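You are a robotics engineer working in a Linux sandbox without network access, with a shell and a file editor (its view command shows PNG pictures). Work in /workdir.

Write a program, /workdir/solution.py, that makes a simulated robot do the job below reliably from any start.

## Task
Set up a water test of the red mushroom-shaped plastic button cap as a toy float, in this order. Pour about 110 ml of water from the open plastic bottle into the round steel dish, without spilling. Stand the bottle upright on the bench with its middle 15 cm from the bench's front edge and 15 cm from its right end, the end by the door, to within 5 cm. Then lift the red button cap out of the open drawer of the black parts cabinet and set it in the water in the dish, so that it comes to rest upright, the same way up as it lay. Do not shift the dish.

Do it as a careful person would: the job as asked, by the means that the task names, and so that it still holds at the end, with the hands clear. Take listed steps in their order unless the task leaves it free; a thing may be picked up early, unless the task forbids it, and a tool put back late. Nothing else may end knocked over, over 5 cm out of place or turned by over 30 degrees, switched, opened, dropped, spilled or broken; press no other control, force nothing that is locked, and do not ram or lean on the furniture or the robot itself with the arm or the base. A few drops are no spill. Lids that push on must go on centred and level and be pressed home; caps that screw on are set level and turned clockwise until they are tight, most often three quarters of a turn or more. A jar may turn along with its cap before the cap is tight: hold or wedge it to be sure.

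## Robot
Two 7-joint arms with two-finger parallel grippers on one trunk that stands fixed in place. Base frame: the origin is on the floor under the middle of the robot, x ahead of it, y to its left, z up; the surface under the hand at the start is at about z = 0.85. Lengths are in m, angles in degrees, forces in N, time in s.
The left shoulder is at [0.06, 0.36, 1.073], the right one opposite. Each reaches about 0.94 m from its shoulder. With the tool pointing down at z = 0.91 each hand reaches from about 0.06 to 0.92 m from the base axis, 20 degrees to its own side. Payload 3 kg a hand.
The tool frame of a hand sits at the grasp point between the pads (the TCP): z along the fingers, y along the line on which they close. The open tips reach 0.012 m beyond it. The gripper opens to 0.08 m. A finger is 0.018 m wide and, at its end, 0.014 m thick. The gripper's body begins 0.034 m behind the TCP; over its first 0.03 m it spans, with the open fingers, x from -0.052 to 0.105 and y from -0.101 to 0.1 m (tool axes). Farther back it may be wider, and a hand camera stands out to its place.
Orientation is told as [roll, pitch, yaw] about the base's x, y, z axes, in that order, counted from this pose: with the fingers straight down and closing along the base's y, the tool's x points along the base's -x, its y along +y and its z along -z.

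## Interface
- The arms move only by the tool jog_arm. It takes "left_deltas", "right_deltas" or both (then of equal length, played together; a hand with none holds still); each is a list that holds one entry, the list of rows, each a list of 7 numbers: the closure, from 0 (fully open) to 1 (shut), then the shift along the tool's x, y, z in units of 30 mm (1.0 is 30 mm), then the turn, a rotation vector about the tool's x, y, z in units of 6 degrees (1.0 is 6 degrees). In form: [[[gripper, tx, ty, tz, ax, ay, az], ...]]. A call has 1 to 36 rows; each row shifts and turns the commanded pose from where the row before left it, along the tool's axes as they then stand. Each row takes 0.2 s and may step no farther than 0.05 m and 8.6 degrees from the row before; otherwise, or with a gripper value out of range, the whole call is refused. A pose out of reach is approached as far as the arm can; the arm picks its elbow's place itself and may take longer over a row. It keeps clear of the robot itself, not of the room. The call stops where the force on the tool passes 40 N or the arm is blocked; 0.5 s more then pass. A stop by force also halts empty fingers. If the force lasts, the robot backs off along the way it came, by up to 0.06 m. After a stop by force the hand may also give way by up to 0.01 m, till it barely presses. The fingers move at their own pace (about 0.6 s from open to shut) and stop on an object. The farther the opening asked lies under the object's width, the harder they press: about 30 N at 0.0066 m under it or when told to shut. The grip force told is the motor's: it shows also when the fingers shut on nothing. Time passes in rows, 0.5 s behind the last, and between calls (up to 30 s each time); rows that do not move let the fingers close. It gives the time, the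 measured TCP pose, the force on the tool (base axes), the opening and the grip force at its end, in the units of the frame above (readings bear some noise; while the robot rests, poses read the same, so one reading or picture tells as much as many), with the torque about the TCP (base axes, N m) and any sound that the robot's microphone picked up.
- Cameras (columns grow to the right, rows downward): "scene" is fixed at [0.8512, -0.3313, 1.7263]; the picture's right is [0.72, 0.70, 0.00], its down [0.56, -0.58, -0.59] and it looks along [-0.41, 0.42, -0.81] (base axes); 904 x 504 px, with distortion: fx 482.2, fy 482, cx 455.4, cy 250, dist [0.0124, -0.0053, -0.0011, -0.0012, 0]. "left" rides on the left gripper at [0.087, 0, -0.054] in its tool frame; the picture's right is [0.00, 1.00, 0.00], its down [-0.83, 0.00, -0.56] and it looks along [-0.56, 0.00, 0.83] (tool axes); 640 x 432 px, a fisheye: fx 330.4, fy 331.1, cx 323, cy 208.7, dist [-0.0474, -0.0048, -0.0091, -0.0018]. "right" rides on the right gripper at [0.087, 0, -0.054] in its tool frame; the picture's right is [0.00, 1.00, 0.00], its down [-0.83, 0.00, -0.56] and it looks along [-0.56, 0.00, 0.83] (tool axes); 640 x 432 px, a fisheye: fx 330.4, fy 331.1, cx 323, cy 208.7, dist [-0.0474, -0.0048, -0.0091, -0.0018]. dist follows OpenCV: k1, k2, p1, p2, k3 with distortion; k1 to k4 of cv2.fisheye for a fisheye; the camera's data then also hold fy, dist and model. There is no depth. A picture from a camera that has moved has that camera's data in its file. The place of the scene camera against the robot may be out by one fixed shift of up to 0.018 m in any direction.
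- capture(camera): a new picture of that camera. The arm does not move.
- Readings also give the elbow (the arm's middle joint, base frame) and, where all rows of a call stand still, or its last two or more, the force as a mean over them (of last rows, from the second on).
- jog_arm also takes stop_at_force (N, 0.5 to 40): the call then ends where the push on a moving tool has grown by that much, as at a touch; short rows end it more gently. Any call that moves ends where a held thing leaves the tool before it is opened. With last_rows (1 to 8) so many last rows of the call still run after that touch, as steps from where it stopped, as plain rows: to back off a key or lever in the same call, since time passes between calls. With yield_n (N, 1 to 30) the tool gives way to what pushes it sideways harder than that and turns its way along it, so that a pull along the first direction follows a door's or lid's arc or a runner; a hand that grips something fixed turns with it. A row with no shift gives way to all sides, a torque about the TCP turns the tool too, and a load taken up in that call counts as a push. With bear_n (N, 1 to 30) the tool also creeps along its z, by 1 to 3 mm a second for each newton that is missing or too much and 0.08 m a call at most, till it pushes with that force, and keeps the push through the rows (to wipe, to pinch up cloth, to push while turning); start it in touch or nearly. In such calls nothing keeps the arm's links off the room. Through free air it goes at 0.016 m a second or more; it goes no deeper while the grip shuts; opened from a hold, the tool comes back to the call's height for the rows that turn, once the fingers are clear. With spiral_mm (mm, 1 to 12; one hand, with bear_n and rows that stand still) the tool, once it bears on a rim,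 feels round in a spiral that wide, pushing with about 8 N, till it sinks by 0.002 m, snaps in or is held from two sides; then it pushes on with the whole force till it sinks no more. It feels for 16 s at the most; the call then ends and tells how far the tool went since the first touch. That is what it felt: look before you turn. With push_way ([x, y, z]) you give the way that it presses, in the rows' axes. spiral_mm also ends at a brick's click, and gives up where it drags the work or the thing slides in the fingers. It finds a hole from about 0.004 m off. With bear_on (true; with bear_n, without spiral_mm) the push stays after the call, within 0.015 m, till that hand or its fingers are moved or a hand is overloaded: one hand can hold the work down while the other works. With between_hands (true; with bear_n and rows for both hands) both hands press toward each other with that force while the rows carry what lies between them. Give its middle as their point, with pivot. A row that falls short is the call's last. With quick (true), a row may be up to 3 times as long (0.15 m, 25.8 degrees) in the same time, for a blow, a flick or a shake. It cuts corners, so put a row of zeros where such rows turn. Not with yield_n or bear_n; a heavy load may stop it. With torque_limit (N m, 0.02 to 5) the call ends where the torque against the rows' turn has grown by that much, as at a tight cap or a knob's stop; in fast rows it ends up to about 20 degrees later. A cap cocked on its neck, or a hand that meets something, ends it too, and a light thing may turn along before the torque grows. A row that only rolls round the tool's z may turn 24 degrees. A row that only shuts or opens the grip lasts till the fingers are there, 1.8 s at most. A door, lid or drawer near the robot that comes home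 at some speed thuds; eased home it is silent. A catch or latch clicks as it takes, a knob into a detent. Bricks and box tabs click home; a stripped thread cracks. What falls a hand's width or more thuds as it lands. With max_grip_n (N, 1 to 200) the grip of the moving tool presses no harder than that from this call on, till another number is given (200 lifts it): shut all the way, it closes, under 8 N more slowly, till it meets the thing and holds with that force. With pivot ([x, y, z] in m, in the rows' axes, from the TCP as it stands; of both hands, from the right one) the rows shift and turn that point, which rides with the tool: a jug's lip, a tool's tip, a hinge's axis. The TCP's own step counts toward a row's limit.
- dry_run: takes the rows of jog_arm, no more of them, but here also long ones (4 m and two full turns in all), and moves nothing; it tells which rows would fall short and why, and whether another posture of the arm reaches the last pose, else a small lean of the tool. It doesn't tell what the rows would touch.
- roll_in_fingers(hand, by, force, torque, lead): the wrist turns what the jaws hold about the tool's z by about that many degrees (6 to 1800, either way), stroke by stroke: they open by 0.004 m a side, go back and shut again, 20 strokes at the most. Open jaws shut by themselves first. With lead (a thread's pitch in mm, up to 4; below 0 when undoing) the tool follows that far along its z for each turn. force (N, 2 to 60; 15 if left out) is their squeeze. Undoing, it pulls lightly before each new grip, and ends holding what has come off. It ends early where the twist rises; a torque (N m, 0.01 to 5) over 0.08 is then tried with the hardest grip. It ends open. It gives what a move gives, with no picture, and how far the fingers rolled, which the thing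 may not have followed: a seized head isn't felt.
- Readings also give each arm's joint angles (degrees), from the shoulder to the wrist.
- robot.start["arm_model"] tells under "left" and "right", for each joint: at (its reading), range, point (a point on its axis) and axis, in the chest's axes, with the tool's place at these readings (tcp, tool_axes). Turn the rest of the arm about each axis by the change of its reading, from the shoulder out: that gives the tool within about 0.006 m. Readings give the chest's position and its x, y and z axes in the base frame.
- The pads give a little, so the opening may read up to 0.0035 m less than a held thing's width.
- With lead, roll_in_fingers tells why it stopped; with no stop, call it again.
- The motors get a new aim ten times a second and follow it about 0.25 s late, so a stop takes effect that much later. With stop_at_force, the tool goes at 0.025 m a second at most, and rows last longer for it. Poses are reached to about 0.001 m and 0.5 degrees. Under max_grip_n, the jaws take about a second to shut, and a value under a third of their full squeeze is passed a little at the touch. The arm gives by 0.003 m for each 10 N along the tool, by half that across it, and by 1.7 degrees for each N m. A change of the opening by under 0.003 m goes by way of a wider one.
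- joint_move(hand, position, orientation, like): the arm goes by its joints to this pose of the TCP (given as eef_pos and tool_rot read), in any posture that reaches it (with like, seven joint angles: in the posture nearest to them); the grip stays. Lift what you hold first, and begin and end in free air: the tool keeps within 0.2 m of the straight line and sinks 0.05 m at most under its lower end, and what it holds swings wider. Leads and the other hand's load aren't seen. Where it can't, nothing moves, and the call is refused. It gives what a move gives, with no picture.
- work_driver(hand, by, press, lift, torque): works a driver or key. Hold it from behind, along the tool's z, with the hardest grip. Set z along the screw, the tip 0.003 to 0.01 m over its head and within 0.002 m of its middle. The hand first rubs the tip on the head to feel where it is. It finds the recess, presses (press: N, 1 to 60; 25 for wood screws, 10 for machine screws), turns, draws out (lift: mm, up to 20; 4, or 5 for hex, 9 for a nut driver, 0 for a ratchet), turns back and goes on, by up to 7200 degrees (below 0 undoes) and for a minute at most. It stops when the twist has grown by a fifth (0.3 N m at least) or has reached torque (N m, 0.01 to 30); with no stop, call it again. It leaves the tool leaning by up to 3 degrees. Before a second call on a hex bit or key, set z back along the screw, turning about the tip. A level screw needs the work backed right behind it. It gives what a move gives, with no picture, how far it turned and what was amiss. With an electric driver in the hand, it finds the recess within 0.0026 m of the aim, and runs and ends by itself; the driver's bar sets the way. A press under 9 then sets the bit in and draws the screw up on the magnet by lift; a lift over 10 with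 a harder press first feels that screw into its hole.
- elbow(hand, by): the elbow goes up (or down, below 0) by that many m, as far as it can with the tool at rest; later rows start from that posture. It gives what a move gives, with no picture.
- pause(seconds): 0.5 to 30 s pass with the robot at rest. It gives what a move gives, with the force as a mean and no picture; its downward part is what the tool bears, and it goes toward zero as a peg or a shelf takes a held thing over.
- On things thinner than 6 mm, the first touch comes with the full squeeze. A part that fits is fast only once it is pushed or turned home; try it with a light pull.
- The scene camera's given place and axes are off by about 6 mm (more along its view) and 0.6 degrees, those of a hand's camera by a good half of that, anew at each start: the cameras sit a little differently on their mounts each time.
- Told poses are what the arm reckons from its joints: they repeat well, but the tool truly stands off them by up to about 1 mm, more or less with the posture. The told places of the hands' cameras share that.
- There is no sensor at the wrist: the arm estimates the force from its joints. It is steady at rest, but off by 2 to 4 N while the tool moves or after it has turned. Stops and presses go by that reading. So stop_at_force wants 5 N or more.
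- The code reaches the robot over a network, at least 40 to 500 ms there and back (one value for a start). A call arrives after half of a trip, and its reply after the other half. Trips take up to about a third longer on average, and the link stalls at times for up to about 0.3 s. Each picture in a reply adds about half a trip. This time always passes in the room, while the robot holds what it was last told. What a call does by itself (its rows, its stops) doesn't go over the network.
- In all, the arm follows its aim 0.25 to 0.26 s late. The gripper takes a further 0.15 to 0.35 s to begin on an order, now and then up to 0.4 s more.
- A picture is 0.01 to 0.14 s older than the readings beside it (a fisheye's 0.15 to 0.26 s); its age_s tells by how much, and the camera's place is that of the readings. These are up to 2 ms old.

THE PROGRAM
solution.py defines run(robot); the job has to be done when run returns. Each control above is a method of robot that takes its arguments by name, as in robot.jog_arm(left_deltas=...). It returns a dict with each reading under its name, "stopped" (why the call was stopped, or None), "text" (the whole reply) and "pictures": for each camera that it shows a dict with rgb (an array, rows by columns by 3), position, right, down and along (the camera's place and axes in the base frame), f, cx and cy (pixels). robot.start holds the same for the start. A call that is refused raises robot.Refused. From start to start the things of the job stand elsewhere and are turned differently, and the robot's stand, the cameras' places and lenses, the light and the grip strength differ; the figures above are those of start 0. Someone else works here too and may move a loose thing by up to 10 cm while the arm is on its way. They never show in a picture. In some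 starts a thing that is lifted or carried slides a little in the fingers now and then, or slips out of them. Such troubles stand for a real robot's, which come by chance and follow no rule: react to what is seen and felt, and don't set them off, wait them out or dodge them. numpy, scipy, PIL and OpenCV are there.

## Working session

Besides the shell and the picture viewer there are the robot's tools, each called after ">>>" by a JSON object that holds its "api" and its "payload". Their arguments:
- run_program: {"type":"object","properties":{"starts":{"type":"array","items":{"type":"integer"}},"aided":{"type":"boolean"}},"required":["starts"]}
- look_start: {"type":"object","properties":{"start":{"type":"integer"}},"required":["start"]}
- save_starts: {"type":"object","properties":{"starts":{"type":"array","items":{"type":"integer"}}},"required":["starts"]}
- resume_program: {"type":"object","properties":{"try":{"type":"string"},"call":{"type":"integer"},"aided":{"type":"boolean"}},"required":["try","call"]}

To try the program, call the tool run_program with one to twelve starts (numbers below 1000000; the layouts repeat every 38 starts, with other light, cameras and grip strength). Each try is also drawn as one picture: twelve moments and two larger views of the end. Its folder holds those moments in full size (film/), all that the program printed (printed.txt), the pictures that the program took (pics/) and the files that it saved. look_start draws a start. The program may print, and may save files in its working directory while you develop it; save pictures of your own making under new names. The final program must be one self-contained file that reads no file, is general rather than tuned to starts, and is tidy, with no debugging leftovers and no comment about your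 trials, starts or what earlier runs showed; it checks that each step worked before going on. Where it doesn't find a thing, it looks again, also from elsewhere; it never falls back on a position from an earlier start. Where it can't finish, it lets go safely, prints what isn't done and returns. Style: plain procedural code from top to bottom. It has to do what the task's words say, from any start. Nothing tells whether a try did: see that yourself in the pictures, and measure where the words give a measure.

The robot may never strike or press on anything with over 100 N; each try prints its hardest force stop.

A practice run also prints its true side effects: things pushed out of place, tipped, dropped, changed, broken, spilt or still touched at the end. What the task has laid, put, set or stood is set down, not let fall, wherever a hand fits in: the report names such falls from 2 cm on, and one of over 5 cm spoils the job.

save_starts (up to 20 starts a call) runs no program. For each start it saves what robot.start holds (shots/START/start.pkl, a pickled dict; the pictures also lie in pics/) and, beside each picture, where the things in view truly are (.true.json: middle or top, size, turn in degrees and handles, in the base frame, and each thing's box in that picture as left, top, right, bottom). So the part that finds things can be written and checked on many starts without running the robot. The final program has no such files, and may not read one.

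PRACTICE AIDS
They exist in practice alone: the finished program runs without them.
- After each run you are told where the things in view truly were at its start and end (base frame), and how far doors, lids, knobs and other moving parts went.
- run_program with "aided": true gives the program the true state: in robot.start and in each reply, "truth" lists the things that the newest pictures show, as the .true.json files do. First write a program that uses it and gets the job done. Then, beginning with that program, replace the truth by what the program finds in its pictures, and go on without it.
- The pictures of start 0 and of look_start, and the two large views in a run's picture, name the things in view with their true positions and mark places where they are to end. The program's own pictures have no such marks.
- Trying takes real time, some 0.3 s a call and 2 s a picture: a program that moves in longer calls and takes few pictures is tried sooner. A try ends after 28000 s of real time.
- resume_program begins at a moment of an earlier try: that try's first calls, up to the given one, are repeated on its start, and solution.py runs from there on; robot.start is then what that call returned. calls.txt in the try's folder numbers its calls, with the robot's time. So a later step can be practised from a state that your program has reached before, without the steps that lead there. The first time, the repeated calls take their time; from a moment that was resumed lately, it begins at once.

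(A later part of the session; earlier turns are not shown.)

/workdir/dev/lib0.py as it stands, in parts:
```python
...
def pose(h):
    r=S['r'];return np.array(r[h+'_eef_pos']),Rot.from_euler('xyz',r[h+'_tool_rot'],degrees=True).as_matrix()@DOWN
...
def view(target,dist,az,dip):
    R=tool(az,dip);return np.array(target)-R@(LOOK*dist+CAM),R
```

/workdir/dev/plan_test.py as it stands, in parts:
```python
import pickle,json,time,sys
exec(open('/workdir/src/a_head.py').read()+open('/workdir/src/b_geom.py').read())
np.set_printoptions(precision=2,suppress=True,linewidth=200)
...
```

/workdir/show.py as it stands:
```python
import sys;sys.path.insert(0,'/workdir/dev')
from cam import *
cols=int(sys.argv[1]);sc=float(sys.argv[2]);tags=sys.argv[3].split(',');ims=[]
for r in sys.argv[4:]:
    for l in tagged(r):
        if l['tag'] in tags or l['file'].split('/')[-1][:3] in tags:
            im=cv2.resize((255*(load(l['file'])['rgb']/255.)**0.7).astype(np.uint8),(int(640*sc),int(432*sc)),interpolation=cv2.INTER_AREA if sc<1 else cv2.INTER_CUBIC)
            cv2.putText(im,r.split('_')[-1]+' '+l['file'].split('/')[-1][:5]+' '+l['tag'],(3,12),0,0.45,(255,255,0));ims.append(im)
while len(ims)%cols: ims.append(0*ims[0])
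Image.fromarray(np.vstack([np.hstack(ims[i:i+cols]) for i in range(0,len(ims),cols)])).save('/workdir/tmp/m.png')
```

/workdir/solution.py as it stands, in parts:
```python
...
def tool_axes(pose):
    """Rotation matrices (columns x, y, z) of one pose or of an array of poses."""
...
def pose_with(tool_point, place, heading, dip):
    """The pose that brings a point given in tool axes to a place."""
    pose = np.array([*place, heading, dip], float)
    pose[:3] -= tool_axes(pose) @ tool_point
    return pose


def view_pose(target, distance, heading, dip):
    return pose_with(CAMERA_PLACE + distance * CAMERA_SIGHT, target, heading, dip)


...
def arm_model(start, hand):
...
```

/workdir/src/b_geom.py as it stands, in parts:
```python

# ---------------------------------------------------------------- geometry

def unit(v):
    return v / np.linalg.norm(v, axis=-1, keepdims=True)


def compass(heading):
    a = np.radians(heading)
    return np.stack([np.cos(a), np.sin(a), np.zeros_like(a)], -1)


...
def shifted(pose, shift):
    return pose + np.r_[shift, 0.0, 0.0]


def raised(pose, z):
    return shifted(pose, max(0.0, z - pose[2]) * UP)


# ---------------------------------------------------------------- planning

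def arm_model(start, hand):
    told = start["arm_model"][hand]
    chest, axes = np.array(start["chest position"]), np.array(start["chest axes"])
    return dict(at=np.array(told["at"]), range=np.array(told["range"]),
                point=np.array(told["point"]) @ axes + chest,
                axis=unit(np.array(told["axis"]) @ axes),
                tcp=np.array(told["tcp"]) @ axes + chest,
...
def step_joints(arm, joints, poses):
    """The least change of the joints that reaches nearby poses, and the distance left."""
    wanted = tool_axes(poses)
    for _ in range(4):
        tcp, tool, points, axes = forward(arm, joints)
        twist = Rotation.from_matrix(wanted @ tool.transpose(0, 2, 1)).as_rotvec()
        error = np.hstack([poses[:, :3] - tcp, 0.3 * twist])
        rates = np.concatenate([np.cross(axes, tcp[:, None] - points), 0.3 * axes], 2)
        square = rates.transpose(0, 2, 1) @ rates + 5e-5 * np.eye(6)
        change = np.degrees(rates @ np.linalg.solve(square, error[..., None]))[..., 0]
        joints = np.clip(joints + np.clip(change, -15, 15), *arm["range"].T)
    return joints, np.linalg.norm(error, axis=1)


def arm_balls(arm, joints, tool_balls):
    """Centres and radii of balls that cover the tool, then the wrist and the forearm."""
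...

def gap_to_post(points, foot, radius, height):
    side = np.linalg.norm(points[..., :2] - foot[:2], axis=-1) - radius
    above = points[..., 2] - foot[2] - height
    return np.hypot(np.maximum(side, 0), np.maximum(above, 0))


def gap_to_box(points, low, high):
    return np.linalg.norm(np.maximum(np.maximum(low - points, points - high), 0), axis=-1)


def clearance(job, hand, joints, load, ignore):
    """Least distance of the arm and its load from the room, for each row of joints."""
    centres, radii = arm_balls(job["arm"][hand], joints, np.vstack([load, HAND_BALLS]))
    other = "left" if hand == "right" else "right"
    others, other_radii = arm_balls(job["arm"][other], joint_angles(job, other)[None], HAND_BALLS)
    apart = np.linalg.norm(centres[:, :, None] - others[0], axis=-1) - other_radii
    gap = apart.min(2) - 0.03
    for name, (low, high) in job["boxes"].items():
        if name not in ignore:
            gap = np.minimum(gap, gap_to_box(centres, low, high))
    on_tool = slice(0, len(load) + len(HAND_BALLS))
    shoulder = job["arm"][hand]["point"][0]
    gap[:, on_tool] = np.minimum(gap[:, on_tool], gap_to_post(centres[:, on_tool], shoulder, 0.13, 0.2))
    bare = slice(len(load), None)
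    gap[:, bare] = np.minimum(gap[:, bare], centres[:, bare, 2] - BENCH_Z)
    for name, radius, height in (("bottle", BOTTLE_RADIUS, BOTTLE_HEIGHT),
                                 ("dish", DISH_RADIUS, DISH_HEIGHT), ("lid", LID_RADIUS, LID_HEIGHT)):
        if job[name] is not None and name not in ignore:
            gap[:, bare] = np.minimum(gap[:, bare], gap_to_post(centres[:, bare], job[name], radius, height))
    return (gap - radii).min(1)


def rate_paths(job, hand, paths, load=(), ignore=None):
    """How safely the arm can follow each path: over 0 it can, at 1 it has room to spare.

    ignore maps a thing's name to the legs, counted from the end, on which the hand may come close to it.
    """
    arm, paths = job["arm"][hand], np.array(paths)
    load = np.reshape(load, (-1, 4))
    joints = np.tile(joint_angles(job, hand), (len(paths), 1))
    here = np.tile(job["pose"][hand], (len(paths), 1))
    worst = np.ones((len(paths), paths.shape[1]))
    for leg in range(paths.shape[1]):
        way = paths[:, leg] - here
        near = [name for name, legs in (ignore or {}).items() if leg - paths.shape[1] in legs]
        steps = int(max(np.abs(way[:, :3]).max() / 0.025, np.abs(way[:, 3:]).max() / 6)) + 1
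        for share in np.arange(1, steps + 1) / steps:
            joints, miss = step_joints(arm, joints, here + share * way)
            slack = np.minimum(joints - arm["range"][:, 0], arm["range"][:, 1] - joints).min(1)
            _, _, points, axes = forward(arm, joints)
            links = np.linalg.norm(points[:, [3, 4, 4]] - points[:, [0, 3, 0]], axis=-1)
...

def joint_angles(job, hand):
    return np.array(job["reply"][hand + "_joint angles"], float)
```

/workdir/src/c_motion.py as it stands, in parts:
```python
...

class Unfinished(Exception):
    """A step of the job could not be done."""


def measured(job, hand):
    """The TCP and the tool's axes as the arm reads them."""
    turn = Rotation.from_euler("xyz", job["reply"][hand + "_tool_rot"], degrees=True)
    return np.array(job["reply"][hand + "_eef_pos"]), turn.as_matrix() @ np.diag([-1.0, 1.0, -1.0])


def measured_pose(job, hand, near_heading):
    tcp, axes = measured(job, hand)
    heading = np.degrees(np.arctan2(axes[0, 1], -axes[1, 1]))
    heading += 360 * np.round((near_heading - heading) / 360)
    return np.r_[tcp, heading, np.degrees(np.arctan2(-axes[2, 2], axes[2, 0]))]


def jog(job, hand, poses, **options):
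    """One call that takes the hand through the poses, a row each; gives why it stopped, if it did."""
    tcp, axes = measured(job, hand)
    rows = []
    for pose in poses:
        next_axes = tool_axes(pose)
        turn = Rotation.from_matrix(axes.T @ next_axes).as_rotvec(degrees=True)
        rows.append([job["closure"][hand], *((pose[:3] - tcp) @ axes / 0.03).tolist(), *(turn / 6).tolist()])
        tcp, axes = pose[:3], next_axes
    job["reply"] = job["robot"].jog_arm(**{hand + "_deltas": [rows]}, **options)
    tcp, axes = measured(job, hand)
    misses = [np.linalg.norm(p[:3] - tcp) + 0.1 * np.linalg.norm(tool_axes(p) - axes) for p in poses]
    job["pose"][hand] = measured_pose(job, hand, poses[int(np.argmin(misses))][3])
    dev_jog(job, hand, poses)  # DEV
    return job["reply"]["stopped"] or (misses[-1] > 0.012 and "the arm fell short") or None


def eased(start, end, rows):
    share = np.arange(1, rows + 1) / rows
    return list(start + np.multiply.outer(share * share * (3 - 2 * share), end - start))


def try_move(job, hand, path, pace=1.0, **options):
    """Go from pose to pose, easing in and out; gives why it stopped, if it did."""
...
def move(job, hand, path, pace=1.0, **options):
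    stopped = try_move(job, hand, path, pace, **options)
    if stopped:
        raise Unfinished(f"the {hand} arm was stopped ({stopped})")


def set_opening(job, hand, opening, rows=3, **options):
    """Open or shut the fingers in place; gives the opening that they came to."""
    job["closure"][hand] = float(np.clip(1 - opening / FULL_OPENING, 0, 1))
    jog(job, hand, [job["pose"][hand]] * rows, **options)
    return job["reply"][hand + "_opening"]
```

```bash
cd /workdir && cat > src/a_head.py <<'E'
"""Pour water into the dish, stand the bottle by the bench's corner, float the button cap.

A pose is [x, y, z, heading, dip]: the TCP, the compass direction in which the fingers
lean and their angle under the level (degrees), with the camera on top. Headings are not
wrapped, so they also tell which way round the wrist is wound.
"""
import cv2
import numpy as np
from scipy import ndimage
from scipy.optimize import least_squares
from scipy.spatial.transform import Rotation

UP = np.array([0.0, 0.0, 1.0])
LEVEL = np.eye(3)
HANDS = ("left", "right")
SIDE = {"left": 1.0, "right": -1.0}
OTHER = {"left": "right", "right": "left"}

# The job.
POUR_ML = 110.0
GOAL_FROM_EDGES = 0.15
BENCH_Z = 0.85
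SAFE_Z = BENCH_Z + 0.25
BOTTLE_HAND = "right"
ATTEMPTS = 5

# Shapes of the things (m).
BOTTLE_RADIUS = 0.029
BOTTLE_HEIGHT = 0.158
MOUTH_RADIUS = 0.013
RING_RADIUS = 0.016
RING_HEIGHT = 0.141
WATERLINE_RADIUS = 0.0278
BOTTLE_ML_PER_M = 2510.0
DISH_RADIUS = 0.0516
DISH_HEIGHT = 0.0347
DISH_FLOOR = 0.0035
DISH_ML_PER_M = 6500.0
LID_HEIGHT = 0.016
CAP_RADIUS = 0.019
CAP_RIM_HEIGHT = 0.012
DRAWER_HEIGHT = 0.06

# Corners of the cabinet and of its open drawer, from the cap in that drawer.
FURNITURE = {"cabinet": np.array([[0.06, -0.075, -0.06], [0.3, 0.43, 0.34]]),
             "drawer": np.array([[-0.058, -0.06, -0.06], [0.07, 0.06, 0.008]])}

# What stays in the bottle (ml) when it is held at a tilt (degrees).
KEPT_ML = (30.0, 70.0, 96.0, 128.0, 200.0, 250.0)
KEPT_AT_TILT = (99.0, 93.1, 90.0, 86.8, 79.3, 74.0)

# The circle by which each thing is known (the bottle's blue ring, the rims of the dish and the cap):
# the shade in which it shows, the share of it that must show, its size, and its height over the bench.
CIRCLES = {
    "bottle": dict(shade="blue", share=0.5, radius=RING_RADIUS, rounding=0.0012,
                   height=RING_HEIGHT, height_doubt=0.001, size_weight=0.3),
    "dish": dict(shade="grey", share=0.5, radius=DISH_RADIUS, rounding=0.0,
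                 height=DISH_HEIGHT, height_doubt=0.0005, size_weight=1.0),
    "cap": dict(shade="red", share=0.7, radius=CAP_RADIUS, rounding=0.003,
                height=DRAWER_HEIGHT, height_doubt=0.05, size_weight=0.1),
}

# The hand's camera, and how far it may sit off its told place (m, radians).
CAMERA_PLACE = np.array([0.087, 0.0, -0.054])
CAMERA_SIGHT = np.array([-0.56, 0.0, 0.828])
FIELD_OF_VIEW = np.radians(60)
MOUNT_DOUBT = np.array([0.003, 0.003, 0.006, 0.007, 0.007, 0.007])

# Balls (x, y, z, radius) that cover the hand, in tool axes.
HAND_BALLS = np.array(
    [[0, y, -0.055, 0.023] for y in (-0.08, -0.04, 0, 0.04, 0.08)]
    + [[0, y, -0.085, 0.028] for y in (-0.075, -0.035, 0.035, 0.075)]
    + [[0, y, -0.125, 0.028] for y in (-0.062, 0.062)]
    + [[-0.036, 0, -0.074, 0.02], [-0.036, 0, -0.094, 0.02], [0.087, 0, -0.054, 0.02],
       [0, 0, -0.14, 0.045], [0, 0, -0.19, 0.047], [0, 0, -0.235, 0.05]])
FINGER_BALLS = np.array([[0, y, -0.01, 0.025] for y in (-0.04, 0, 0.04)])
FULL_OPENING = 0.08

# How the bottle is held: height of the grasp, dip of the fingers, its axis beyond the TCP.
GRASP_HEIGHT = 0.08
GRASP_DIP = 10.0
GRASP_DEPTH = 0.003
E
python3 - <<'E'
s=open('/workdir/src/b_geom.py').read()
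a=s.index('def clearance');b=s.index('def joint_angles')
s=s[:a]+'''def clearance(job, hand, joints, load, ignore):
    """Least distance of the arm and its load from the room, for each row of joints."""
    tool_balls = np.vstack([load, FINGER_BALLS, HAND_BALLS])
    centres, radii = arm_balls(job["arm"][hand], joints, tool_balls)
    other = job["arm"][OTHER[hand]]
    others, other_radii = arm_balls(other, joint_angles(job, OTHER[hand])[None], HAND_BALLS)
    gap = (np.linalg.norm(centres[:, :, None] - others[0], axis=-1) - other_radii).min(2) - 0.03
    gap = np.minimum(gap, gap_to_post(centres, other["point"][0] + 0.1 * UP, 0.15))
    if "bottle" in job["at"] and "bottle" not in ignore and job["held"] != "bottle":
        mouth = job["at"]["bottle"]["centre"] + (BOTTLE_HEIGHT - RING_HEIGHT) * UP
        gap = np.minimum(gap, gap_to_post(centres, mouth, BOTTLE_RADIUS))
    tool, body = slice(len(tool_balls)), slice(len(load) + len(FINGER_BALLS), None)
    shoulder = job["arm"][hand]["point"][0]
    gap[:, tool] = np.minimum(gap[:, tool], gap_to_post(centres[:, tool], shoulder + 0.2 * UP, 0.13))
    gap[:, body] = np.minimum(gap[:, body], centres[:, body, 2] - BENCH_Z - LID_HEIGHT)
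    if "dish" in job["at"] and "dish" not in ignore:
        gap = np.minimum(gap, gap_to_post(centres, job["at"]["dish"]["centre"], DISH_RADIUS))
    for name, corners in FURNITURE.items():
        if job["drawer"] is not None and name not in ignore:
            gap = np.minimum(gap, gap_to_box(centres, *(job["drawer"] + corners)))
    return (gap - radii).min(1)


def rate_paths(job, hand, paths, load, ignore):
    """How safely the arm can follow each path: over 0 it can, at 1 it has room to spare.

    ignore maps a thing's name to the legs, counted from the end, on which the hand may come close to it.
    """
    arm, paths = job["arm"][hand], np.array(paths)
    joints = np.tile(joint_angles(job, hand), (len(paths), 1))
    here = np.tile(job["pose"][hand], (len(paths), 1))
    worst = np.ones(paths.shape[:2])
    for leg in range(paths.shape[1]):
        way = paths[:, leg] - here
        near = [name for name, legs in ignore.items() if leg - paths.shape[1] in legs]
        steps = int(max(np.abs(way[:, :3]).max() / 0.025, np.abs(way[:, 3:]).max() / 6)) + 1
        for share in np.arange(1, steps + 1) / steps:
            joints, miss, freedom = step_joints(arm, joints, here + share * way)
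            slack = np.minimum(joints - arm["range"][:, 0], arm["range"][:, 1] - joints).min(1)
            room = clearance(job, hand, joints, np.reshape(load, (-1, 4)), near)
            worst[:, leg] = np.min([worst[:, leg], (slack - 2) / 15, 1.2 - miss / 0.002,
                                    freedom / 0.07, room / 0.025], axis=0)
        here = paths[:, leg]
    return worst.min(1), worst.mean(1)


def best_path(job, hand, paths, load=(), ignore=None, costs=0.0, enough=0.7):
    """The detour, if one is needed, that leads to the safest of the paths, and that path."""
    here, side = job["pose"][hand], SIDE[hand]
    turning = np.abs(np.array(paths)[:, 0, 3] - here[3])
    best, choice = -np.inf, None
    for hub, lowest in ((None, 0.0), (0.12, 0.0), (0.36, 0.0), (0.2, SAFE_Z)):
        detours = [[] for _ in paths]
        for detour, path in zip(detours, paths if hub else []):
            z = max(here[2], path[0][2], lowest)
            detour += [np.array([0.45, side * hub, z, side * np.clip(side * end[3], 20, 220),
                                 end[4] if job["held"] else 75.0]) for end in (here, path[0])]
            if lowest:
                detour[:] = [raised(here, z), *detour, raised(path[0], z)]
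        routes = [detour + list(path) for detour, path in zip(detours, paths)]
        worst, mean = rate_paths(job, hand, routes, load, ignore or {})
        merit = worst + 0.3 * mean - turning / 2000 - np.asarray(costs) - 0.05 * len(detours[0])
        k = np.argmax(np.where(worst > 0.1, merit, -np.inf))
        if worst[k] > 0.1 and merit[k] > best:
            best, choice = merit[k], (detours[k], list(paths[k]))
            job["rating"] = worst[k]  # DEV
            if worst[k] >= enough:
                break
    if choice is None:
        raise Setback(f"the {hand} arm has no safe way to go")
    dev("  plan", hand, round(job["rating"], 2), len(choice[0]), choice[1][-1].round(3))  # DEV
    return choice


def headings(hand):
    """The headings that the wrist of a hand can be wound to."""
    return SIDE[hand] * np.arange(-120.0, 291.0, 10.0)


'''+s[b:]
s=s.replace('''def gap_to_post(points, foot, radius, height):
    side = np.linalg.norm(points[..., :2] - foot[:2], axis=-1) - radius
    above = points[..., 2] - foot[2] - height
    return np.hypot(np.maximum(side, 0), np.maximum(above, 0))''','''def gap_to_post(points, top, radius):
    beside = np.linalg.norm(points[..., :2] - top[:2], axis=-1) - radius
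    return np.hypot(np.maximum(beside, 0), np.maximum(points[..., 2] - top[2], 0))''')
s=s.replace('''    return joints, np.linalg.norm(error, axis=1)''','''    return joints, np.linalg.norm(error, axis=1), np.linalg.svd(rates, compute_uv=False)[:, -1]''')
s=s.replace('''"""The least change of the joints that reaches nearby poses, and the distance left."""''','''"""The nearest joint angles that reach the poses, the distance left, and how far from singular they are."""''')
s=s.replace('''

# ---------------------------------------------------------------- geometry
''','''

class Setback(Exception):
    """A step of the job did not work."""


# ---------------------------------------------------------------- geometry
''')
s=s.replace('''def raised(pose, z):
    return shifted(pose, max(0.0, z - pose[2]) * UP)
''','''def raised(pose, z):
    return shifted(pose, max(0.0, z - pose[2]) * UP)


def apart(a, b):
    """The distance of two places as seen from above."""
    return np.linalg.norm(a[:2] - b[:2])


def on_bench(place):
    return np.r_[place[:2], BENCH_Z]
''')
open('/workdir/src/b_geom.py','w').write(s)

s=open('/workdir/src/c_motion.py').read()
s=s.replace('''class Unfinished(Exception):
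    """A step of the job could not be done."""


''','').replace('Unfinished','Setback')
s=s.replace('''    return job["reply"]["stopped"] or (misses''','''    if job["held"] and job["reply"][hand + "_opening"] < job["grip"] - 0.012:
        lost, job["held"] = job["held"], None
        raise Setback(f"the {lost} slipped out of the fingers")
    return job["reply"]["stopped"] or (misses''')
s+='''

def go(job, hand, paths, pace=1.0, **planning):
    """Go to the first pose of the safest of the paths; gives that path."""
    detour, path = best_path(job, hand, paths, **planning)
    move(job, hand, detour + path[:1], pace)
    return path


def feel_to(job, hand, pose, slack):
    """Go slowly to a pose, stopping at a touch; tells whether the hand came within slack of it."""
    for force in (6, 9):
        try_move(job, hand, [pose], 0.3, stop_at_force=force)
        if np.linalg.norm(job["pose"][hand][:3] - pose[:3]) < slack:
            return True
    return False


def grip(job, hand, thing, width, force):
    opening = set_opening(job, hand, 0.0, rows=8, max_grip_n=force)
    if abs(opening - width) > 0.006:
        raise Setback(f"the fingers missed the {thing}")
    job.update(held=thing, grip=opening)


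def release(job, hand, opening):
    job["held"] = None
    set_opening(job, hand, opening, rows=5)


def go_home(job, hand, heading):
    """Bring the empty hand up and in before its shoulder, where the arm has its easiest posture."""
    here, side = raised(job["pose"][hand], SAFE_Z), SIDE[hand]
    turns = (side * np.clip(side * here[3], 0, 220), heading)
    move(job, hand, [here] + [np.array([0.45, 0.22 * side, SAFE_Z + 0.06, turn, 80.0]) for turn in turns])


def use_hand(job, hand):
    """Put the other arm out of the way."""
    other, side = OTHER[hand], -SIDE[hand]
    if job["hand"] == other:
        go_home(job, other, 180 * side)
        move(job, other, [np.array([0.3, 0.7 * side, SAFE_Z + 0.1, 210 * side, 90.0])])
    job["hand"] = hand
'''
open('/workdir/src/c_motion.py','w').write(s)
E
cat > src/d_vision.py <<'E'


# ---------------------------------------------------------------- pictures

def make_view(picture, hand, mount):
    """A picture's camera, and its shades of colour on a scale of logarithms."""
    red, green, blue = cv2.split(np.log(cv2.GaussianBlur(np.asarray(picture["rgb"], np.float32), (0, 0), 0.8) + 10))
    grey = (red + green + blue) / 3
    return dict(hand=hand, mount=mount, place=np.array(picture["position"], float),
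                axes=np.array([picture[way] for way in ("right", "down", "along")], float),
                focal=np.array([picture["f"], picture["fy"]]), middle=np.array([picture["cx"], picture["cy"]]),
                lens=[*picture["dist"][3::-1], 1.0],
                grey=grey, pale=blue, blue=blue - red - 0.5 * grey, tint=blue + green - 2 * red,
                red=red - green - 0.7 * np.abs(cv2.GaussianBlur(green - blue, (0, 0), 1.5)))


def take_view(job, hand):
    reply = job["robot"].capture(camera=hand)
    dev_pic(job, hand, reply)  # DEV
    return make_view(reply["pictures"][hand], hand, job["mount"][hand])


def project(view, points):
    """The pixels at which points show through the fisheye; far outside the picture where they do not."""
    axes = Rotation.from_rotvec(view["mount"][3:]).as_matrix().T @ view["axes"]
    local = (points - view["place"] - view["mount"][:3] @ view["axes"]) @ axes.T
    off_axis = np.hypot(local[..., :1], local[..., 1:2]) + 1e-9
    angle = np.arctan2(off_axis, local[..., 2:])
    pixels = local[..., :2] * (angle * np.polyval(view["lens"], angle ** 2) / off_axis) * view["focal"]
    return np.where(angle < FIELD_OF_VIEW, pixels + view["middle"], -1000.0)


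def sample(image, pixels):
    """The image at a table of pixels; NaN outside of it."""
    return cv2.remap(image, pixels.astype(np.float32), None, cv2.INTER_LINEAR, borderValue=np.nan)


def flatten(view, shade, origin, size, axes=LEVEL):
    """The picture laid on a plane, one cell for each millimetre from the origin on."""
    cells = np.moveaxis(np.indices(size), 0, -1)
    return sample(view[shade], project(view, origin + cells @ axes[:, :2].T / 1000))


def likeness(view, thing, origin, size, axes=LEVEL):
    """For each cell of a plane, the share of the thing's circle that shows around it."""
    radius = 1000 * CIRCLES[thing]["radius"]
    pad = int(radius) + 6
    flat = flatten(view, CIRCLES[thing]["shade"], origin - axes[:, :2].sum(1) * pad / 1000, np.add(size, 2 * pad), axes)
    flat = cv2.GaussianBlur(flat, (0, 0), 0.7)
    slope = (cv2.Sobel(flat, -1, 0, 1) + 1j * cv2.Sobel(flat, -1, 1, 0)) / 8
    grain = slope ** 2 / (np.abs(slope) ** 2 + 0.03 ** 2)

    def beside(image, angle, outward):
        i, j = pad + np.rint((radius + outward) * np.array([np.cos(angle), np.sin(angle)])).astype(int)
        return image[i:i + size[0], j:j + size[1]]

    angles = np.radians(np.arange(0, 360, 10))
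    total = np.zeros(size, np.float32)
    for a in angles:
        if thing == "bottle":
            shows = np.tanh((beside(flat, a, -1.5) - np.maximum(beside(flat, a, -6), beside(flat, a, 3))) / 0.1)
        elif thing == "cap":
            shows = np.tanh((beside(flat, a, -3) - np.maximum(beside(flat, a, 3), 0.15)) / 0.25)
        else:
            shows = (beside(grain, a, 0) * np.exp(-2j * a)).real
        total += np.nan_to_num(shows)
    return total / len(angles)


def search(view, thing, middle, span, axes=LEVEL):
    """The share of the thing's circle that shows, and its centre, at the best place within span of middle."""
    size = np.rint(2000 * np.array(span[:2])).astype(int) + 1
    finds = []
    for height in np.linspace(-span[2], span[2], 2 * min(int(np.ceil(span[2] / 0.0015)), 14) + 1):
        origin = middle + axes @ [-span[0], -span[1], height]
        shares = likeness(view, thing, origin, size, axes)
        broad = ndimage.gaussian_filter(shares, 1.0)
        i, j = np.unravel_index(np.argmax(broad), size)
        finds.append((broad[i, j], shares[i, j], origin + axes @ [i, j, 0] / 1000))
    return max(finds, key=lambda find: find[0])[1:]


def misfit(outline, view, centre):
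    """How far, in m, each point of a traced outline lies outside of the circle round centre."""
    pixels = outline["pixels"] - project(view, centre + outline["rim"])
    return (pixels * outline["outward"]).sum(1) * outline["pixel_size"]


def trace(view, thing, centre, axes=LEVEL):
    """Fit the thing's circle to the edges near it; gives the outline, with its centre."""
    shape, guess = CIRCLES[thing], centre
    rim = (shape["radius"] - shape["rounding"]) * compass(np.arange(0.0, 360.0, 4.0)) @ axes.T
    pixel_size = np.linalg.norm(centre + rim - view["place"], axis=1) / view["focal"][0]
    scatter = 0.5 * pixel_size + 0.0001
    for reach in 1 + np.array([0.003, 0.0015, 0.001]) / pixel_size.mean():
        pixels = project(view, centre + rim)
        outward = unit((np.roll(pixels, -1, 0) - np.roll(pixels, 1, 0))[:, ::-1] * [-1, 1] + 1e-9)
        steps, step = np.linspace(-reach, reach, 81, retstep=True)
        across = steps + (shape["rounding"] / pixel_size)[:, None]
        profile = sample(view[shape["shade"]], pixels[:, None] + across[..., None] * outward[:, None])
        fall = -ndimage.gaussian_filter(profile, (0.6, 0.6 / step), (0, 1), mode=("wrap", "nearest")) / step
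        fall = np.nan_to_num(np.abs(fall) if thing == "dish" else fall)
        best = fall.argmax(1)
        clear = (fall.max(1) > 0.008) & (best > 2) & (best < len(steps) - 3)
        outline = dict(view=view, rim=rim, pixels=pixels + steps[best, None] * outward,
                       outward=outward * clear[:, None], pixel_size=pixel_size)
        centre = least_squares(lambda c: np.r_[misfit(outline, view, c) / scatter, (c - guess) / 0.01],
                               centre, loss="cauchy", x_scale=0.001).x
    fits = clear & (np.abs(misfit(outline, view, centre)) < 2 * scatter)
    return dict(outline, outward=outward * fits[:, None], centre=centre, share=fits.mean())


def spot(view, thing, middle, span, axes=LEVEL):
    """The outline of the thing within span of middle, or None if it does not show there."""
    share, centre = search(view, thing, middle, span, axes)
    outline = trace(view, thing, centre, axes) if share > CIRCLES[thing]["share"] else None
    dev("  spot", thing, round(share, 2), outline and (round(outline["share"], 2), outline["centre"]))  # DEV
    return outline if outline and outline["share"] > 0.45 else None


def settle(job):
    """Fit how the hands' cameras sit on their mounts, and the places of the things, to all outlines."""
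    def errors(values):
        mounts = dict(zip(HANDS, values[:12].reshape(2, 6)))
        parts = [mount / MOUNT_DOUBT for mount in mounts.values()]
        for place, centre in zip(job["places"], values[12:].reshape(-1, 3)):
            shape = CIRCLES[place["thing"]]
            parts.append([(centre[2] - BENCH_Z - shape["height"]) / shape["height_doubt"]])
            for outline in place["outlines"]:
                off = misfit(outline, dict(outline["view"], mount=mounts[outline["view"]["hand"]]), centre)
                swelling = off.mean() / outline["share"] * outline["outward"].any(1)
                parts.append((off - (1 - shape["size_weight"]) * swelling) / (0.001 + 2 * outline["pixel_size"]))
        return np.concatenate(parts)

    start = np.concatenate([job["mount"][hand] for hand in HANDS] + [place["centre"] for place in job["places"]])
    values = least_squares(errors, start, x_scale=0.001).x
    job["mount"] = dict(zip(HANDS, values[:12].reshape(2, 6)))
    for place, centre in zip(job["places"], values[12:].reshape(-1, 3)):
        place["centre"] = centre


def bench_edge(views, origin, size, axes):
    """How far along the first axis the last straight line lies at which the bench's plane turns paler."""
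    flat = np.hstack([flatten(view, "pale", origin, size, axes) for view in views])
    step = np.tanh((flat[8:] - flat[:-8]) / 0.25)
    straight = ndimage.uniform_filter1d(np.nan_to_num(step), 60, axis=1)
    strength = ndimage.maximum_filter1d(straight, 9, axis=0).sum(1) / (np.isfinite(step).sum(1) + 100)
    lines, count = ndimage.label(strength > 0.45)
    dev("  edge", count, strength[lines == count].max())  # DEV
    if not count:
        raise Setback("an edge of the bench was not found")
    return (np.flatnonzero(lines == count).mean() + 4) / 1000


def waterline(view, foot, axes, amounts):
    """How well a gleaming line with tinted water inside it shows in the held bottle for each amount (ml)."""
    ways = compass(np.arange(-112.0, 113.0, 4.0)) @ axes.T
    gleam = view["grey"] - cv2.GaussianBlur(view["grey"], (0, 0), 2)
    tint = cv2.GaussianBlur(view["tint"], (0, 0), 1.5)
    shifts = 0.0005 * np.mgrid[-12:13, -4:5].reshape(2, -1).T
    scores = []
    for amount in amounts:
        centres = (foot + amount / BOTTLE_ML_PER_M * axes[:, 2] + shifts @ axes[:, :2].T)[:, None]
        line, inside, outside = (sample(image, project(view, centres + (WATERLINE_RADIUS + outward) * ways))
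                                 for image, outward in ((gleam, 0.0), (tint, -0.001), (tint, 0.002)))
        shows = np.nan_to_num(np.tanh(line / 0.015) + np.tanh((inside - outside) / 0.05)).mean(1) / 2
        scores.append((shows - 0.03 * ((shifts / 0.002) ** 2).sum(1) ** 0.75).max())
    return np.array(scores)
E
cat > src/dev.py <<'E'


np.set_printoptions(precision=4, suppress=True, linewidth=220)
import json as _json, sys as _sys
_LOG = []


def dev(*a):
    _LOG.append(" ".join(str(x) for x in a))
    open("log.txt", "w").write("\n".join(_LOG) + "\n")


def dev_jog(job, hand, poses):
    r = job["reply"]
    known = ("eef_pos", "tool_rot", "force", "torque", "opening", "joint", "elbow", "chest", "clock")
    extra = [l for l in r["text"].split("\n") if not any(k in l.split(":")[0] for k in known)]
    dev("  jog", hand[0], r["clock"], len(poses), job["pose"][hand].round(3), "err", ((job["pose"][hand] - poses[-1]) * [1e3, 1e3, 1e3, 1, 1]).round(1),
        "q", np.round(r[hand + "_joint angles"]).astype(int), "F", r[hand + "_ft_force"], "o", r[hand + "_opening"], r[hand + "_finger_force"], r["stopped"] or "", extra or "")


def dev_pic(job, camera, reply):
    f, names = _sys._getframe(2), []
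    while f and f.f_code.co_name != "run":
        names.append(f.f_code.co_name)
        f = f.f_back
    T = {t["name"]: t for t in reply.get("truth") or []}
    dev("PIC", _json.dumps(dict(camera=camera, tag="<".join(names[:2]), pose=job["pose"].get(camera, np.zeros(5)).round(4).tolist(),
        mount=job["mount"].get(camera, np.zeros(6)).round(5).tolist(), at={k: p["centre"].round(4).tolist() for k, p in job["at"].items()},
        truth={k: T[n]["centre"] + [T[n]["tilt"]] for k, n in dict(bottle="distilled water bottle", dish="parts dish", cap="mushroom button cap").items() if n in T})))
E
```

```text
(no output)
```

```bash
cd /workdir && python3 - <<'E'
s=open('src/c_motion.py').read()
s=s.replace('''job["reply"][hand + "_opening"] < job["grip"] - 0.012:''','''job["reply"][job["holder"] + "_opening"] < job["width"] - 0.012:''').replace('job.update(held=thing, grip=opening)','job.update(held=thing, holder=hand, width=opening)')
open('src/c_motion.py','w').write(s)
s=open('show.py').read().replace("if l['tag'] in tags or","if any(t in l['tag'] for t in tags) or")
open('show.py','w').write(s)
E
cat > src/e_find.py <<'E'


# ---------------------------------------------------------------- finding

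def survey(job):
    """Look over the whole bench with both hands, from other places each time."""
    change = np.array([0.06, 0.07, -0.03, 25.0, 0.0]) * np.sin(job["surveys"] * np.array([2.0, 4.0, 1.0, 5.0, 0.0]))
    job["surveys"] += 1
    views = []
    for hand in HANDS:
        use_hand(job, hand)
        for pose in ([0.56, 0.2, BENCH_Z + 0.37, 180, 92], [0.48, 0.22, BENCH_Z + 0.43, 180, 62]):
            go(job, hand, [[(pose + change) * [1, SIDE[hand], 1, SIDE[hand], 1]]])
            views.append(take_view(job, hand))
    return views


def expect(job, thing, centre):
    job["at"][thing] = dict(thing=thing, centre=centre, outlines=[])


def guess_place(job, views, thing):
    """Expect the thing where the pictures of a survey agree on it best."""
    origin, size = job["corner"] + CIRCLES[thing]["height"] * UP, (700, 820)
    votes = sum(ndimage.maximum_filter(likeness(view, thing, origin, size), 15).clip(0) ** 3 for view in views)
    votes = ndimage.gaussian_filter(votes, 3)
    places = origin + np.moveaxis(np.indices(size), 0, -1) @ LEVEL[:2] / 1000
    for missed in job["missed"][thing]:
        votes[np.linalg.norm((places - missed)[..., :2], axis=-1) < 0.04] *= 0.5
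    expect(job, thing, places[np.unravel_index(np.argmax(votes), size)])
    dev("  guess", thing, job["at"][thing]["centre"], round(votes.max(), 2), round(votes[np.linalg.norm(places - job["at"][thing]["centre"], axis=-1) > 0.06].max(), 2))  # DEV


def look(job, hand, thing, span=0.13, same=0.006):
    """Find the thing in a new picture, near its last place; gives how far off it was, or None."""
    view, before = take_view(job, hand), job["at"][thing]["centre"]
    outline = spot(view, thing, before, (span, span, 0.006))
    if outline is None:
        return None
    off = np.linalg.norm(project(view, before) - project(view, outline["centre"])) * outline["pixel_size"].mean()
    if off > same or apart(before, outline["centre"]) > 0.03 or not job["at"][thing]["outlines"]:
        expect(job, thing, outline["centre"])
        job["places"].append(job["at"][thing])
    job["at"][thing]["outlines"].append(outline)
    settle(job)
    dev("  look", thing, job["at"][thing]["centre"], "off", round(off, 4), "mount", (job["mount"][hand] * [1e3, 1e3, 1e3, 57, 57, 57]).round(1))  # DEV
    return apart(before, job["at"][thing]["centre"])


def find(job, hand, thing, distance, dip, seen_from=()):
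    """Have a close look at the thing, from another side than the headings given; search if it is not there."""
    seen_from, turns = list(seen_from), headings(hand)
    for attempt in range(4):
        if attempt == 2:
            job["missed"][thing].append(job["at"][thing]["centre"])
            guess_place(job, survey(job), thing)
        use_hand(job, hand)
        costs = 0.5 * np.max([np.cos(np.radians(turns - turn)).clip(-0.5) for turn in seen_from] or [0], axis=0)
        poses = [[view_pose(job["at"][thing]["centre"], distance, turn, dip)] for turn in turns]
        seen_from.append(go(job, hand, poses, costs=costs)[0][3])
        if look(job, hand, thing, same=0.018) is not None:
            return seen_from
    raise Setback(f"the {thing} was not found")


def study_dish(job, hand):
    """Look at the dish from three sides, which also tells how this hand's camera sits."""
    seen_from = []
    for distance, dip in ((0.27, 56.0), (0.27, 56.0), (0.3, 30.0)):
        seen_from = find(job, hand, "dish", distance, dip, seen_from)
    job["calibrated"].add(hand)


def find_things(job):
    views = survey(job)
    front = 0.05 + bench_edge(views, np.array([0.05, -0.2, BENCH_Z]), (500, 600), LEVEL)
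    right = -0.7 + bench_edge(views, np.array([front + 0.02, -0.7, BENCH_Z]), (600, 400), LEVEL[:, [1, 0, 2]])
    job["corner"] = np.array([front, right, BENCH_Z])
    for thing in CIRCLES:
        guess_place(job, views, thing)
    job["drawer"] = job["at"]["cap"]["centre"]
    dev("CORNER", job["corner"], job["drawer"] - job["corner"])  # DEV
    study_dish(job, BOTTLE_HAND)
E
cat > src/f_bottle.py <<'E'


# ---------------------------------------------------------------- the bottle

UPRIGHT = tool_axes(np.array([0.0, 0.0, 0.0, 0.0, GRASP_DIP]))


def bottle_point(job, ahead, height):
    """A point of the held bottle in tool axes."""
    return job["ring"] + np.array([ahead, 0.0, height - RING_HEIGHT]) @ UPRIGHT


def bottle_balls(job):
    return [[*bottle_point(job, 0.0, height), BOTTLE_RADIUS] for height in (0.025, 0.06, 0.1, 0.135)]


def standing_poses(job, place, heading):
    """The hand round the bottle that stands at a place, then drawn back from it, then high above."""
    around = pose_with(bottle_point(job, 0.0, 0.0), on_bench(place), heading, GRASP_DIP)
    back = shifted(around, -0.055 * compass(heading))
    return [around, back, raised(back, SAFE_Z)]


def take_bottle(job):
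    hand = BOTTLE_HAND
    job["ring"] = np.array([0.0, 0.0, RING_HEIGHT - GRASP_HEIGHT]) @ UPRIGHT + [0.0, 0.0, GRASP_DEPTH]
    find(job, hand, "bottle", 0.2, 50.0)
    paths = [standing_poses(job, job["at"]["bottle"]["centre"], turn)[::-1] for turn in headings(hand)]
    heading = go(job, hand, paths, ignore={"bottle": [-2, -1]}, costs=((headings(hand) + 90) / 300) ** 2)[0][3]
    for stage, span in ((1, 0.13), (0, 0.03)):
        off = look(job, hand, "bottle", span)
        if off is None or off > 0.012:
            raise Setback("the bottle is not where it stood")
        pose = standing_poses(job, job["at"]["bottle"]["centre"], heading)[stage]
        if stage:
            move(job, hand, [pose], 0.6)
        elif not feel_to(job, hand, pose, 0.003):
            raise Setback("the hand met something on its way round the bottle")
    grip(job, hand, "bottle", 2 * BOTTLE_RADIUS, 35)
    move(job, hand, [shifted(pose, 0.07 * UP)], 0.3)


def see_held_bottle(job):
    """Note where the bottle now sits in the fingers; gives the picture, its foot and its axes."""
    view = take_view(job, BOTTLE_HAND)
    tcp, tool = measured(job, BOTTLE_HAND)
    axes = tool @ UPRIGHT.T
    for span in (0.012, 0.035):
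        outline = spot(view, "bottle", tcp + tool @ job["ring"] - 0.5 * span * UP, (span, 0.008, span), axes)
        if outline:
            job["ring"] = (outline["centre"] - tcp) @ tool
            dev("  ring", (job["ring"] @ UPRIGHT.T * 1000).round(1))  # DEV
            return view, outline["centre"] - RING_HEIGHT * axes[:, 2], axes
    raise Setback("the bottle was not seen in the fingers")


def put_bottle(job, place):
    """Stand the held bottle at a place, and see that it stands there."""
    hand = BOTTLE_HAND
    paths = [standing_poses(job, place, turn) for turn in headings(hand)]
    paths = [[shifted(path[0], 0.07 * UP), *path] for path in paths]
    heading = go(job, hand, paths, 0.6, load=bottle_balls(job))[0][3]
    see_held_bottle(job)
    around = standing_poses(job, place, heading)[0]
    move(job, hand, [shifted(around, 0.02 * UP)], 0.4)
    for force in (5, 7):
        try_move(job, hand, [shifted(around, -0.006 * UP)], 0.07, stop_at_force=force)
        if job["pose"][hand][2] < around[2] + 0.004:
            break
    release(job, hand, FULL_OPENING)
    expect(job, "bottle", on_bench(place) + RING_HEIGHT * UP)
    move(job, hand, standing_poses(job, place, heading)[1:], 0.5)
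    off = look(job, hand, "bottle")
    if off is None or off > 0.02:
        raise Setback("the bottle does not stand where it was set down")


def measure_water(job, least, most):
    """The ml in the held, upright bottle; where its waterline is faint, look from other places too."""
    amounts, scores = np.arange(least, most, 1.5), []
    here = job["pose"][BOTTLE_HAND]
    for change in ([0, 0, 0, 0, 0], [0, 0, 0.06, 0, 0], [0, 0, 0.12, 15, 0]):
        move(job, BOTTLE_HAND, [here + change], 0.4)
        job["robot"].pause(seconds=1.5)
        scores.append(waterline(*see_held_bottle(job), amounts))
        score = ndimage.gaussian_filter1d(np.mean(scores, axis=0), 1.0)
        amount = amounts[np.argmax(score)]
        dev("WATER", amount, round(score.max(), 2), round(score[np.abs(amounts - amount) > 20].max(), 2))  # DEV
        if score.max() > 0.55 - 0.1 * len(scores):
            return amount
    raise Setback("the water in the bottle was not seen")


def tilt_for(kept):
    return np.interp(kept, KEPT_ML, KEPT_AT_TILT)


def pouring_pose(job, heading, tilt, aside=0.0):
    """The hand with the bottle's lip over the dish, as low as the bottle's foot allows."""
    foot_drop = BOTTLE_HEIGHT * np.cos(np.radians(tilt)) + (BOTTLE_RADIUS - MOUTH_RADIUS) * np.sin(np.radians(tilt))
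    height = max(DISH_HEIGHT + 0.033, foot_drop + np.interp(tilt, [0, 40, 70], [0.07, 0.06, 0.033]))
    lip = on_bench(job["at"]["dish"]["centre"]) - 0.012 * compass(heading) + aside * compass(heading + 90)
    return pose_with(bottle_point(job, MOUTH_RADIUS, BOTTLE_HEIGHT), lip + height * UP, heading, GRASP_DIP + tilt)


def bring_to_dish(job):
    """Carry the bottle beside the dish, see where that stands, and go over it; gives the heading."""
    hand = BOTTLE_HAND
    paths = [[pouring_pose(job, turn, tilt, aside) for tilt in (0, 40)]
             + [pouring_pose(job, turn, tilt) for tilt in (0, 30, 60, 78, 92, 60, 0)]
             for turn in headings(hand) for aside in (-0.1, 0.1)]
    path = go(job, hand, paths, 0.6, load=bottle_balls(job), ignore={"dish": range(-7, 0)})
    move(job, hand, path[1:2], 0.5)
    off = look(job, hand, "dish")
    if off is None or off > 0.015:
        move(job, hand, path[:1], 0.5)
        if off is None:
            put_bottle(job, job["at"]["bottle"]["centre"])
            find(job, hand, "dish", 0.3, 56.0)
        raise Setback("the dish is not where it stood")
    move(job, hand, [pouring_pose(job, path[0][3], 0.0)], 0.5)
    return path[0][3]


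def tip_bottle(job, heading, first, last):
    """Tip the bottle slowly from the first tilt to the last, let it run out, and right it."""
    def tip(tilts):
        stopped = jog(job, BOTTLE_HAND, [pouring_pose(job, heading, tilt) for tilt in tilts])
        if stopped:
            raise Setback(f"the arm was stopped while pouring ({stopped})")

    move(job, BOTTLE_HAND, [pouring_pose(job, heading, 0.0)], 0.5)
    try:
        tip(eased(0.0, 58.0, 20))
        view = see_held_bottle(job)[0]
        dev("  under", search(view, "dish", job["at"]["dish"]["centre"], (0.01, 0.01, 0.0)))  # DEV
        if search(view, "dish", job["at"]["dish"]["centre"], (0.01, 0.01, 0.0))[0] < 0.2:
            raise Setback("the dish was not seen under the bottle's mouth")
        tip(eased(58.0, first, 12))
        tip(np.linspace(first, last, 30))
        tip([last] * 36)
        dev("TILT", last, job["pose"][BOTTLE_HAND][4] - GRASP_DIP)  # DEV
    finally:
        if job["held"]:
            tip(eased(job["pose"][BOTTLE_HAND][4] - GRASP_DIP, 0.0, 24))


def pour_water(job):
    """Pour most of the water, see in the bottle how much that was, and then pour the rest."""
    if not job["held"]:
        take_bottle(job)
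    heading = bring_to_dish(job)
    water = measure_water(job, 60.0, 245.0)
    job.setdefault("full", water)
    lean = 0.0
    for share in (0.7, 1.0, 1.0, 1.0):
        aim = job["full"] - share * POUR_ML
        if water > aim + 6:
            tip_bottle(job, heading, tilt_for(water) + lean - 3, tilt_for(aim) + lean)
            water = measure_water(job, max(aim - 50, 30.0), water + 10)
            lean += 0.8 * (tilt_for(aim) - tilt_for(water))
    poured = job["full"] - water
    if poured < 0.9 * POUR_ML:
        raise Setback(f"only {poured:.0f} ml came out")
    print(f"Poured {poured:.0f} ml.")


def stand_bottle(job):
    if not job["held"]:
        take_bottle(job)
    goal = job["corner"] + [GOAL_FROM_EDGES, GOAL_FROM_EDGES, 0.0]
    from_dish = goal - on_bench(job["at"]["dish"]["centre"])
    put_bottle(job, goal + unit(from_dish) * np.clip(0.11 - np.linalg.norm(from_dish), 0.0, 0.035))
E
cat > src/g_cap.py <<'E'


# ---------------------------------------------------------------- the cap

def take_cap(job):
    hand = "left" if job["at"]["cap"]["centre"][1] > 0 else "right"
    use_hand(job, hand)
    if hand not in job["calibrated"]:
        study_dish(job, hand)
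    go_home(job, hand, 0.0)
    set_opening(job, hand, 0.056)
    find(job, hand, "cap", 0.28, 45.0)
    cap, side = job["at"]["cap"]["centre"], SIDE[hand]
    if apart(cap, job["drawer"]) < 0.025:
        job["drawer"] = cap
    paths, costs = [], []
    for dip, depth in ((50, 0.003), (46, 0.004), (42, 0.006), (38, 0.007)):
        for turn in (0.0, 10.0, 20.0):
            grasp = pose_with([-0.002, 0.0, depth], cap, -side * turn, dip)
            above = shifted(grasp, 0.055 * UP - 0.025 * compass(grasp[3]))
            paths.append([shifted(above, [-0.01, 0.13 * side, 0.01]), above, grasp])
            costs.append((50 - dip) / 10 + turn / 60)
    beside, above, grasp = go(job, hand, paths, ignore={"drawer": [-1], "cabinet": [-1]}, costs=costs, enough=0.4)
    for pose in (beside, above):
        move(job, hand, [pose], 0.6)
        look(job, hand, "cap", 0.05, same=0.012)
    if np.linalg.norm(job["at"]["cap"]["centre"] - cap) > 0.015:
        raise Setback("the cap is not where it lay")
    job["cap_point"], job["cap_dip"] = (cap - grasp[:3]) @ tool_axes(grasp), grasp[4]
    grasp = shifted(grasp, job["at"]["cap"]["centre"] - cap)
    move(job, hand, [shifted(grasp, 0.025 * UP - 0.005 * compass(grasp[3]))], 0.4)
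    if not feel_to(job, hand, grasp, 0.003):
        raise Setback("the hand met something on its way to the cap")
    grip(job, hand, "cap", 2 * CAP_RADIUS, 25)
    take_view(job, hand)  # DEV
    move(job, hand, [shifted(grasp, 0.025 * UP - 0.005 * compass(grasp[3])), above], 0.25)


def floating_pose(job, heading):
    """The hand with the held cap just as deep in the water as it floats."""
    surface = DISH_FLOOR + POUR_ML / DISH_ML_PER_M
    place = on_bench(job["at"]["dish"]["centre"]) + (surface + 0.003) * UP + 0.005 * compass(heading)
    return pose_with(job["cap_point"], place, heading, max(job["cap_dip"] + 4, 46.0))


def float_cap(job):
    if not job["held"]:
        take_cap(job)
    hand = job["holder"]
    lows = [floating_pose(job, turn) for turn in headings(hand)]
    paths = [[shifted(low, 0.08 * UP), low, raised(low, SAFE_Z)] for low in lows]
    above = go(job, hand, paths, 0.6, ignore={"dish": [-2, -1]})[0]
    off = look(job, hand, "dish")
    if off is None:
        find(job, hand, "dish", 0.27, 56.0)
    if off is None or off > 0.015:
        raise Setback("the dish is not where it stood")
    low = floating_pose(job, above[3])
    move(job, hand, [shifted(low, 0.03 * UP)], 0.4)
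    if not feel_to(job, hand, low, 0.008):
        raise Setback("the hand met something on its way into the dish")
    release(job, hand, 0.048)
    move(job, hand, [shifted(low, 0.08 * UP)], 0.15)
    job["robot"].pause(seconds=3)
    water = on_bench(job["at"]["dish"]["centre"]) + 0.02 * UP
    if not spot(take_view(job, hand), "cap", water, (0.035, 0.035, 0.006)):
        raise Setback("the cap was not seen upright in the dish")
    move(job, hand, [raised(above, SAFE_Z)])
E
cat > src/h_run.py <<'E'


# ---------------------------------------------------------------- the job

def back_off(job):
    """Draw the working hand out of where it is, into free air."""
    hand = job["hand"]
    here = job["pose"][hand]
    if job["held"]:
        try_move(job, hand, [raised(here, BENCH_Z + 0.15)], 0.3)
    elif here[2] < SAFE_Z - 0.01:
        set_opening(job, hand, FULL_OPENING if here[4] < 30 else 0.05, rows=5)
        back = shifted(here, -0.055 * tool_axes(here)[:, 2])
        try_move(job, hand, [back, raised(back, SAFE_Z)], 0.4)
    if not job["held"]:
        set_opening(job, hand, FULL_OPENING)


def let_go(job):
    """Put down whatever is held."""
    if job["held"] == "bottle":
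        put_bottle(job, job["at"]["bottle"]["centre"])


def attempt(job, step):
    """Try a step until it has worked; tells whether it did."""
    for count in range(ATTEMPTS):
        try:
            if count:
                back_off(job)
            step(job)
            return True
        except (Setback, job["robot"].Refused) as trouble:
            print(f"Setback: {trouble}.")
            dev("SETBACK", trouble)  # DEV
    return False


def run(robot):
    job = dict(robot=robot, reply=robot.start, hand=None, held=None, drawer=None, surveys=0,
               at={}, places=[], calibrated=set(), missed={thing: [] for thing in CIRCLES},
               arm={hand: arm_model(robot.start, hand) for hand in HANDS},
               closure=dict.fromkeys(HANDS, 0.0), mount=dict.fromkeys(HANDS, np.zeros(6)))
    job["pose"] = {hand: measured_pose(job, hand, 180 * SIDE[hand]) for hand in HANDS}
    steps = [(find_things, "finding the things"), (pour_water, "pouring the water"),
             (stand_bottle, "standing the bottle at its place"), (float_cap, "floating the cap")]
    for done, (step, _) in enumerate(steps):
        if not attempt(job, step):
            attempt(job, let_go)
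            attempt(job, back_off)
            print("Not done:", ", ".join(words for _, words in steps[done:]) + ".")
            return
    print("Done.")
E
cat > mk <<'E'
#!/bin/bash
cd /workdir
if [ "$1" = final ]; then cat src/[a-h]_*.py | grep -v '# DEV' > solution.py
else cat src/[a-h]_*.py src/dev.py $1 > solution.py; fi
python3 -c "import ast;ast.parse(open('solution.py').read())" && wc -l solution.py
E
chmod +x mk; ./mk
```

```text
968 solution.py
```

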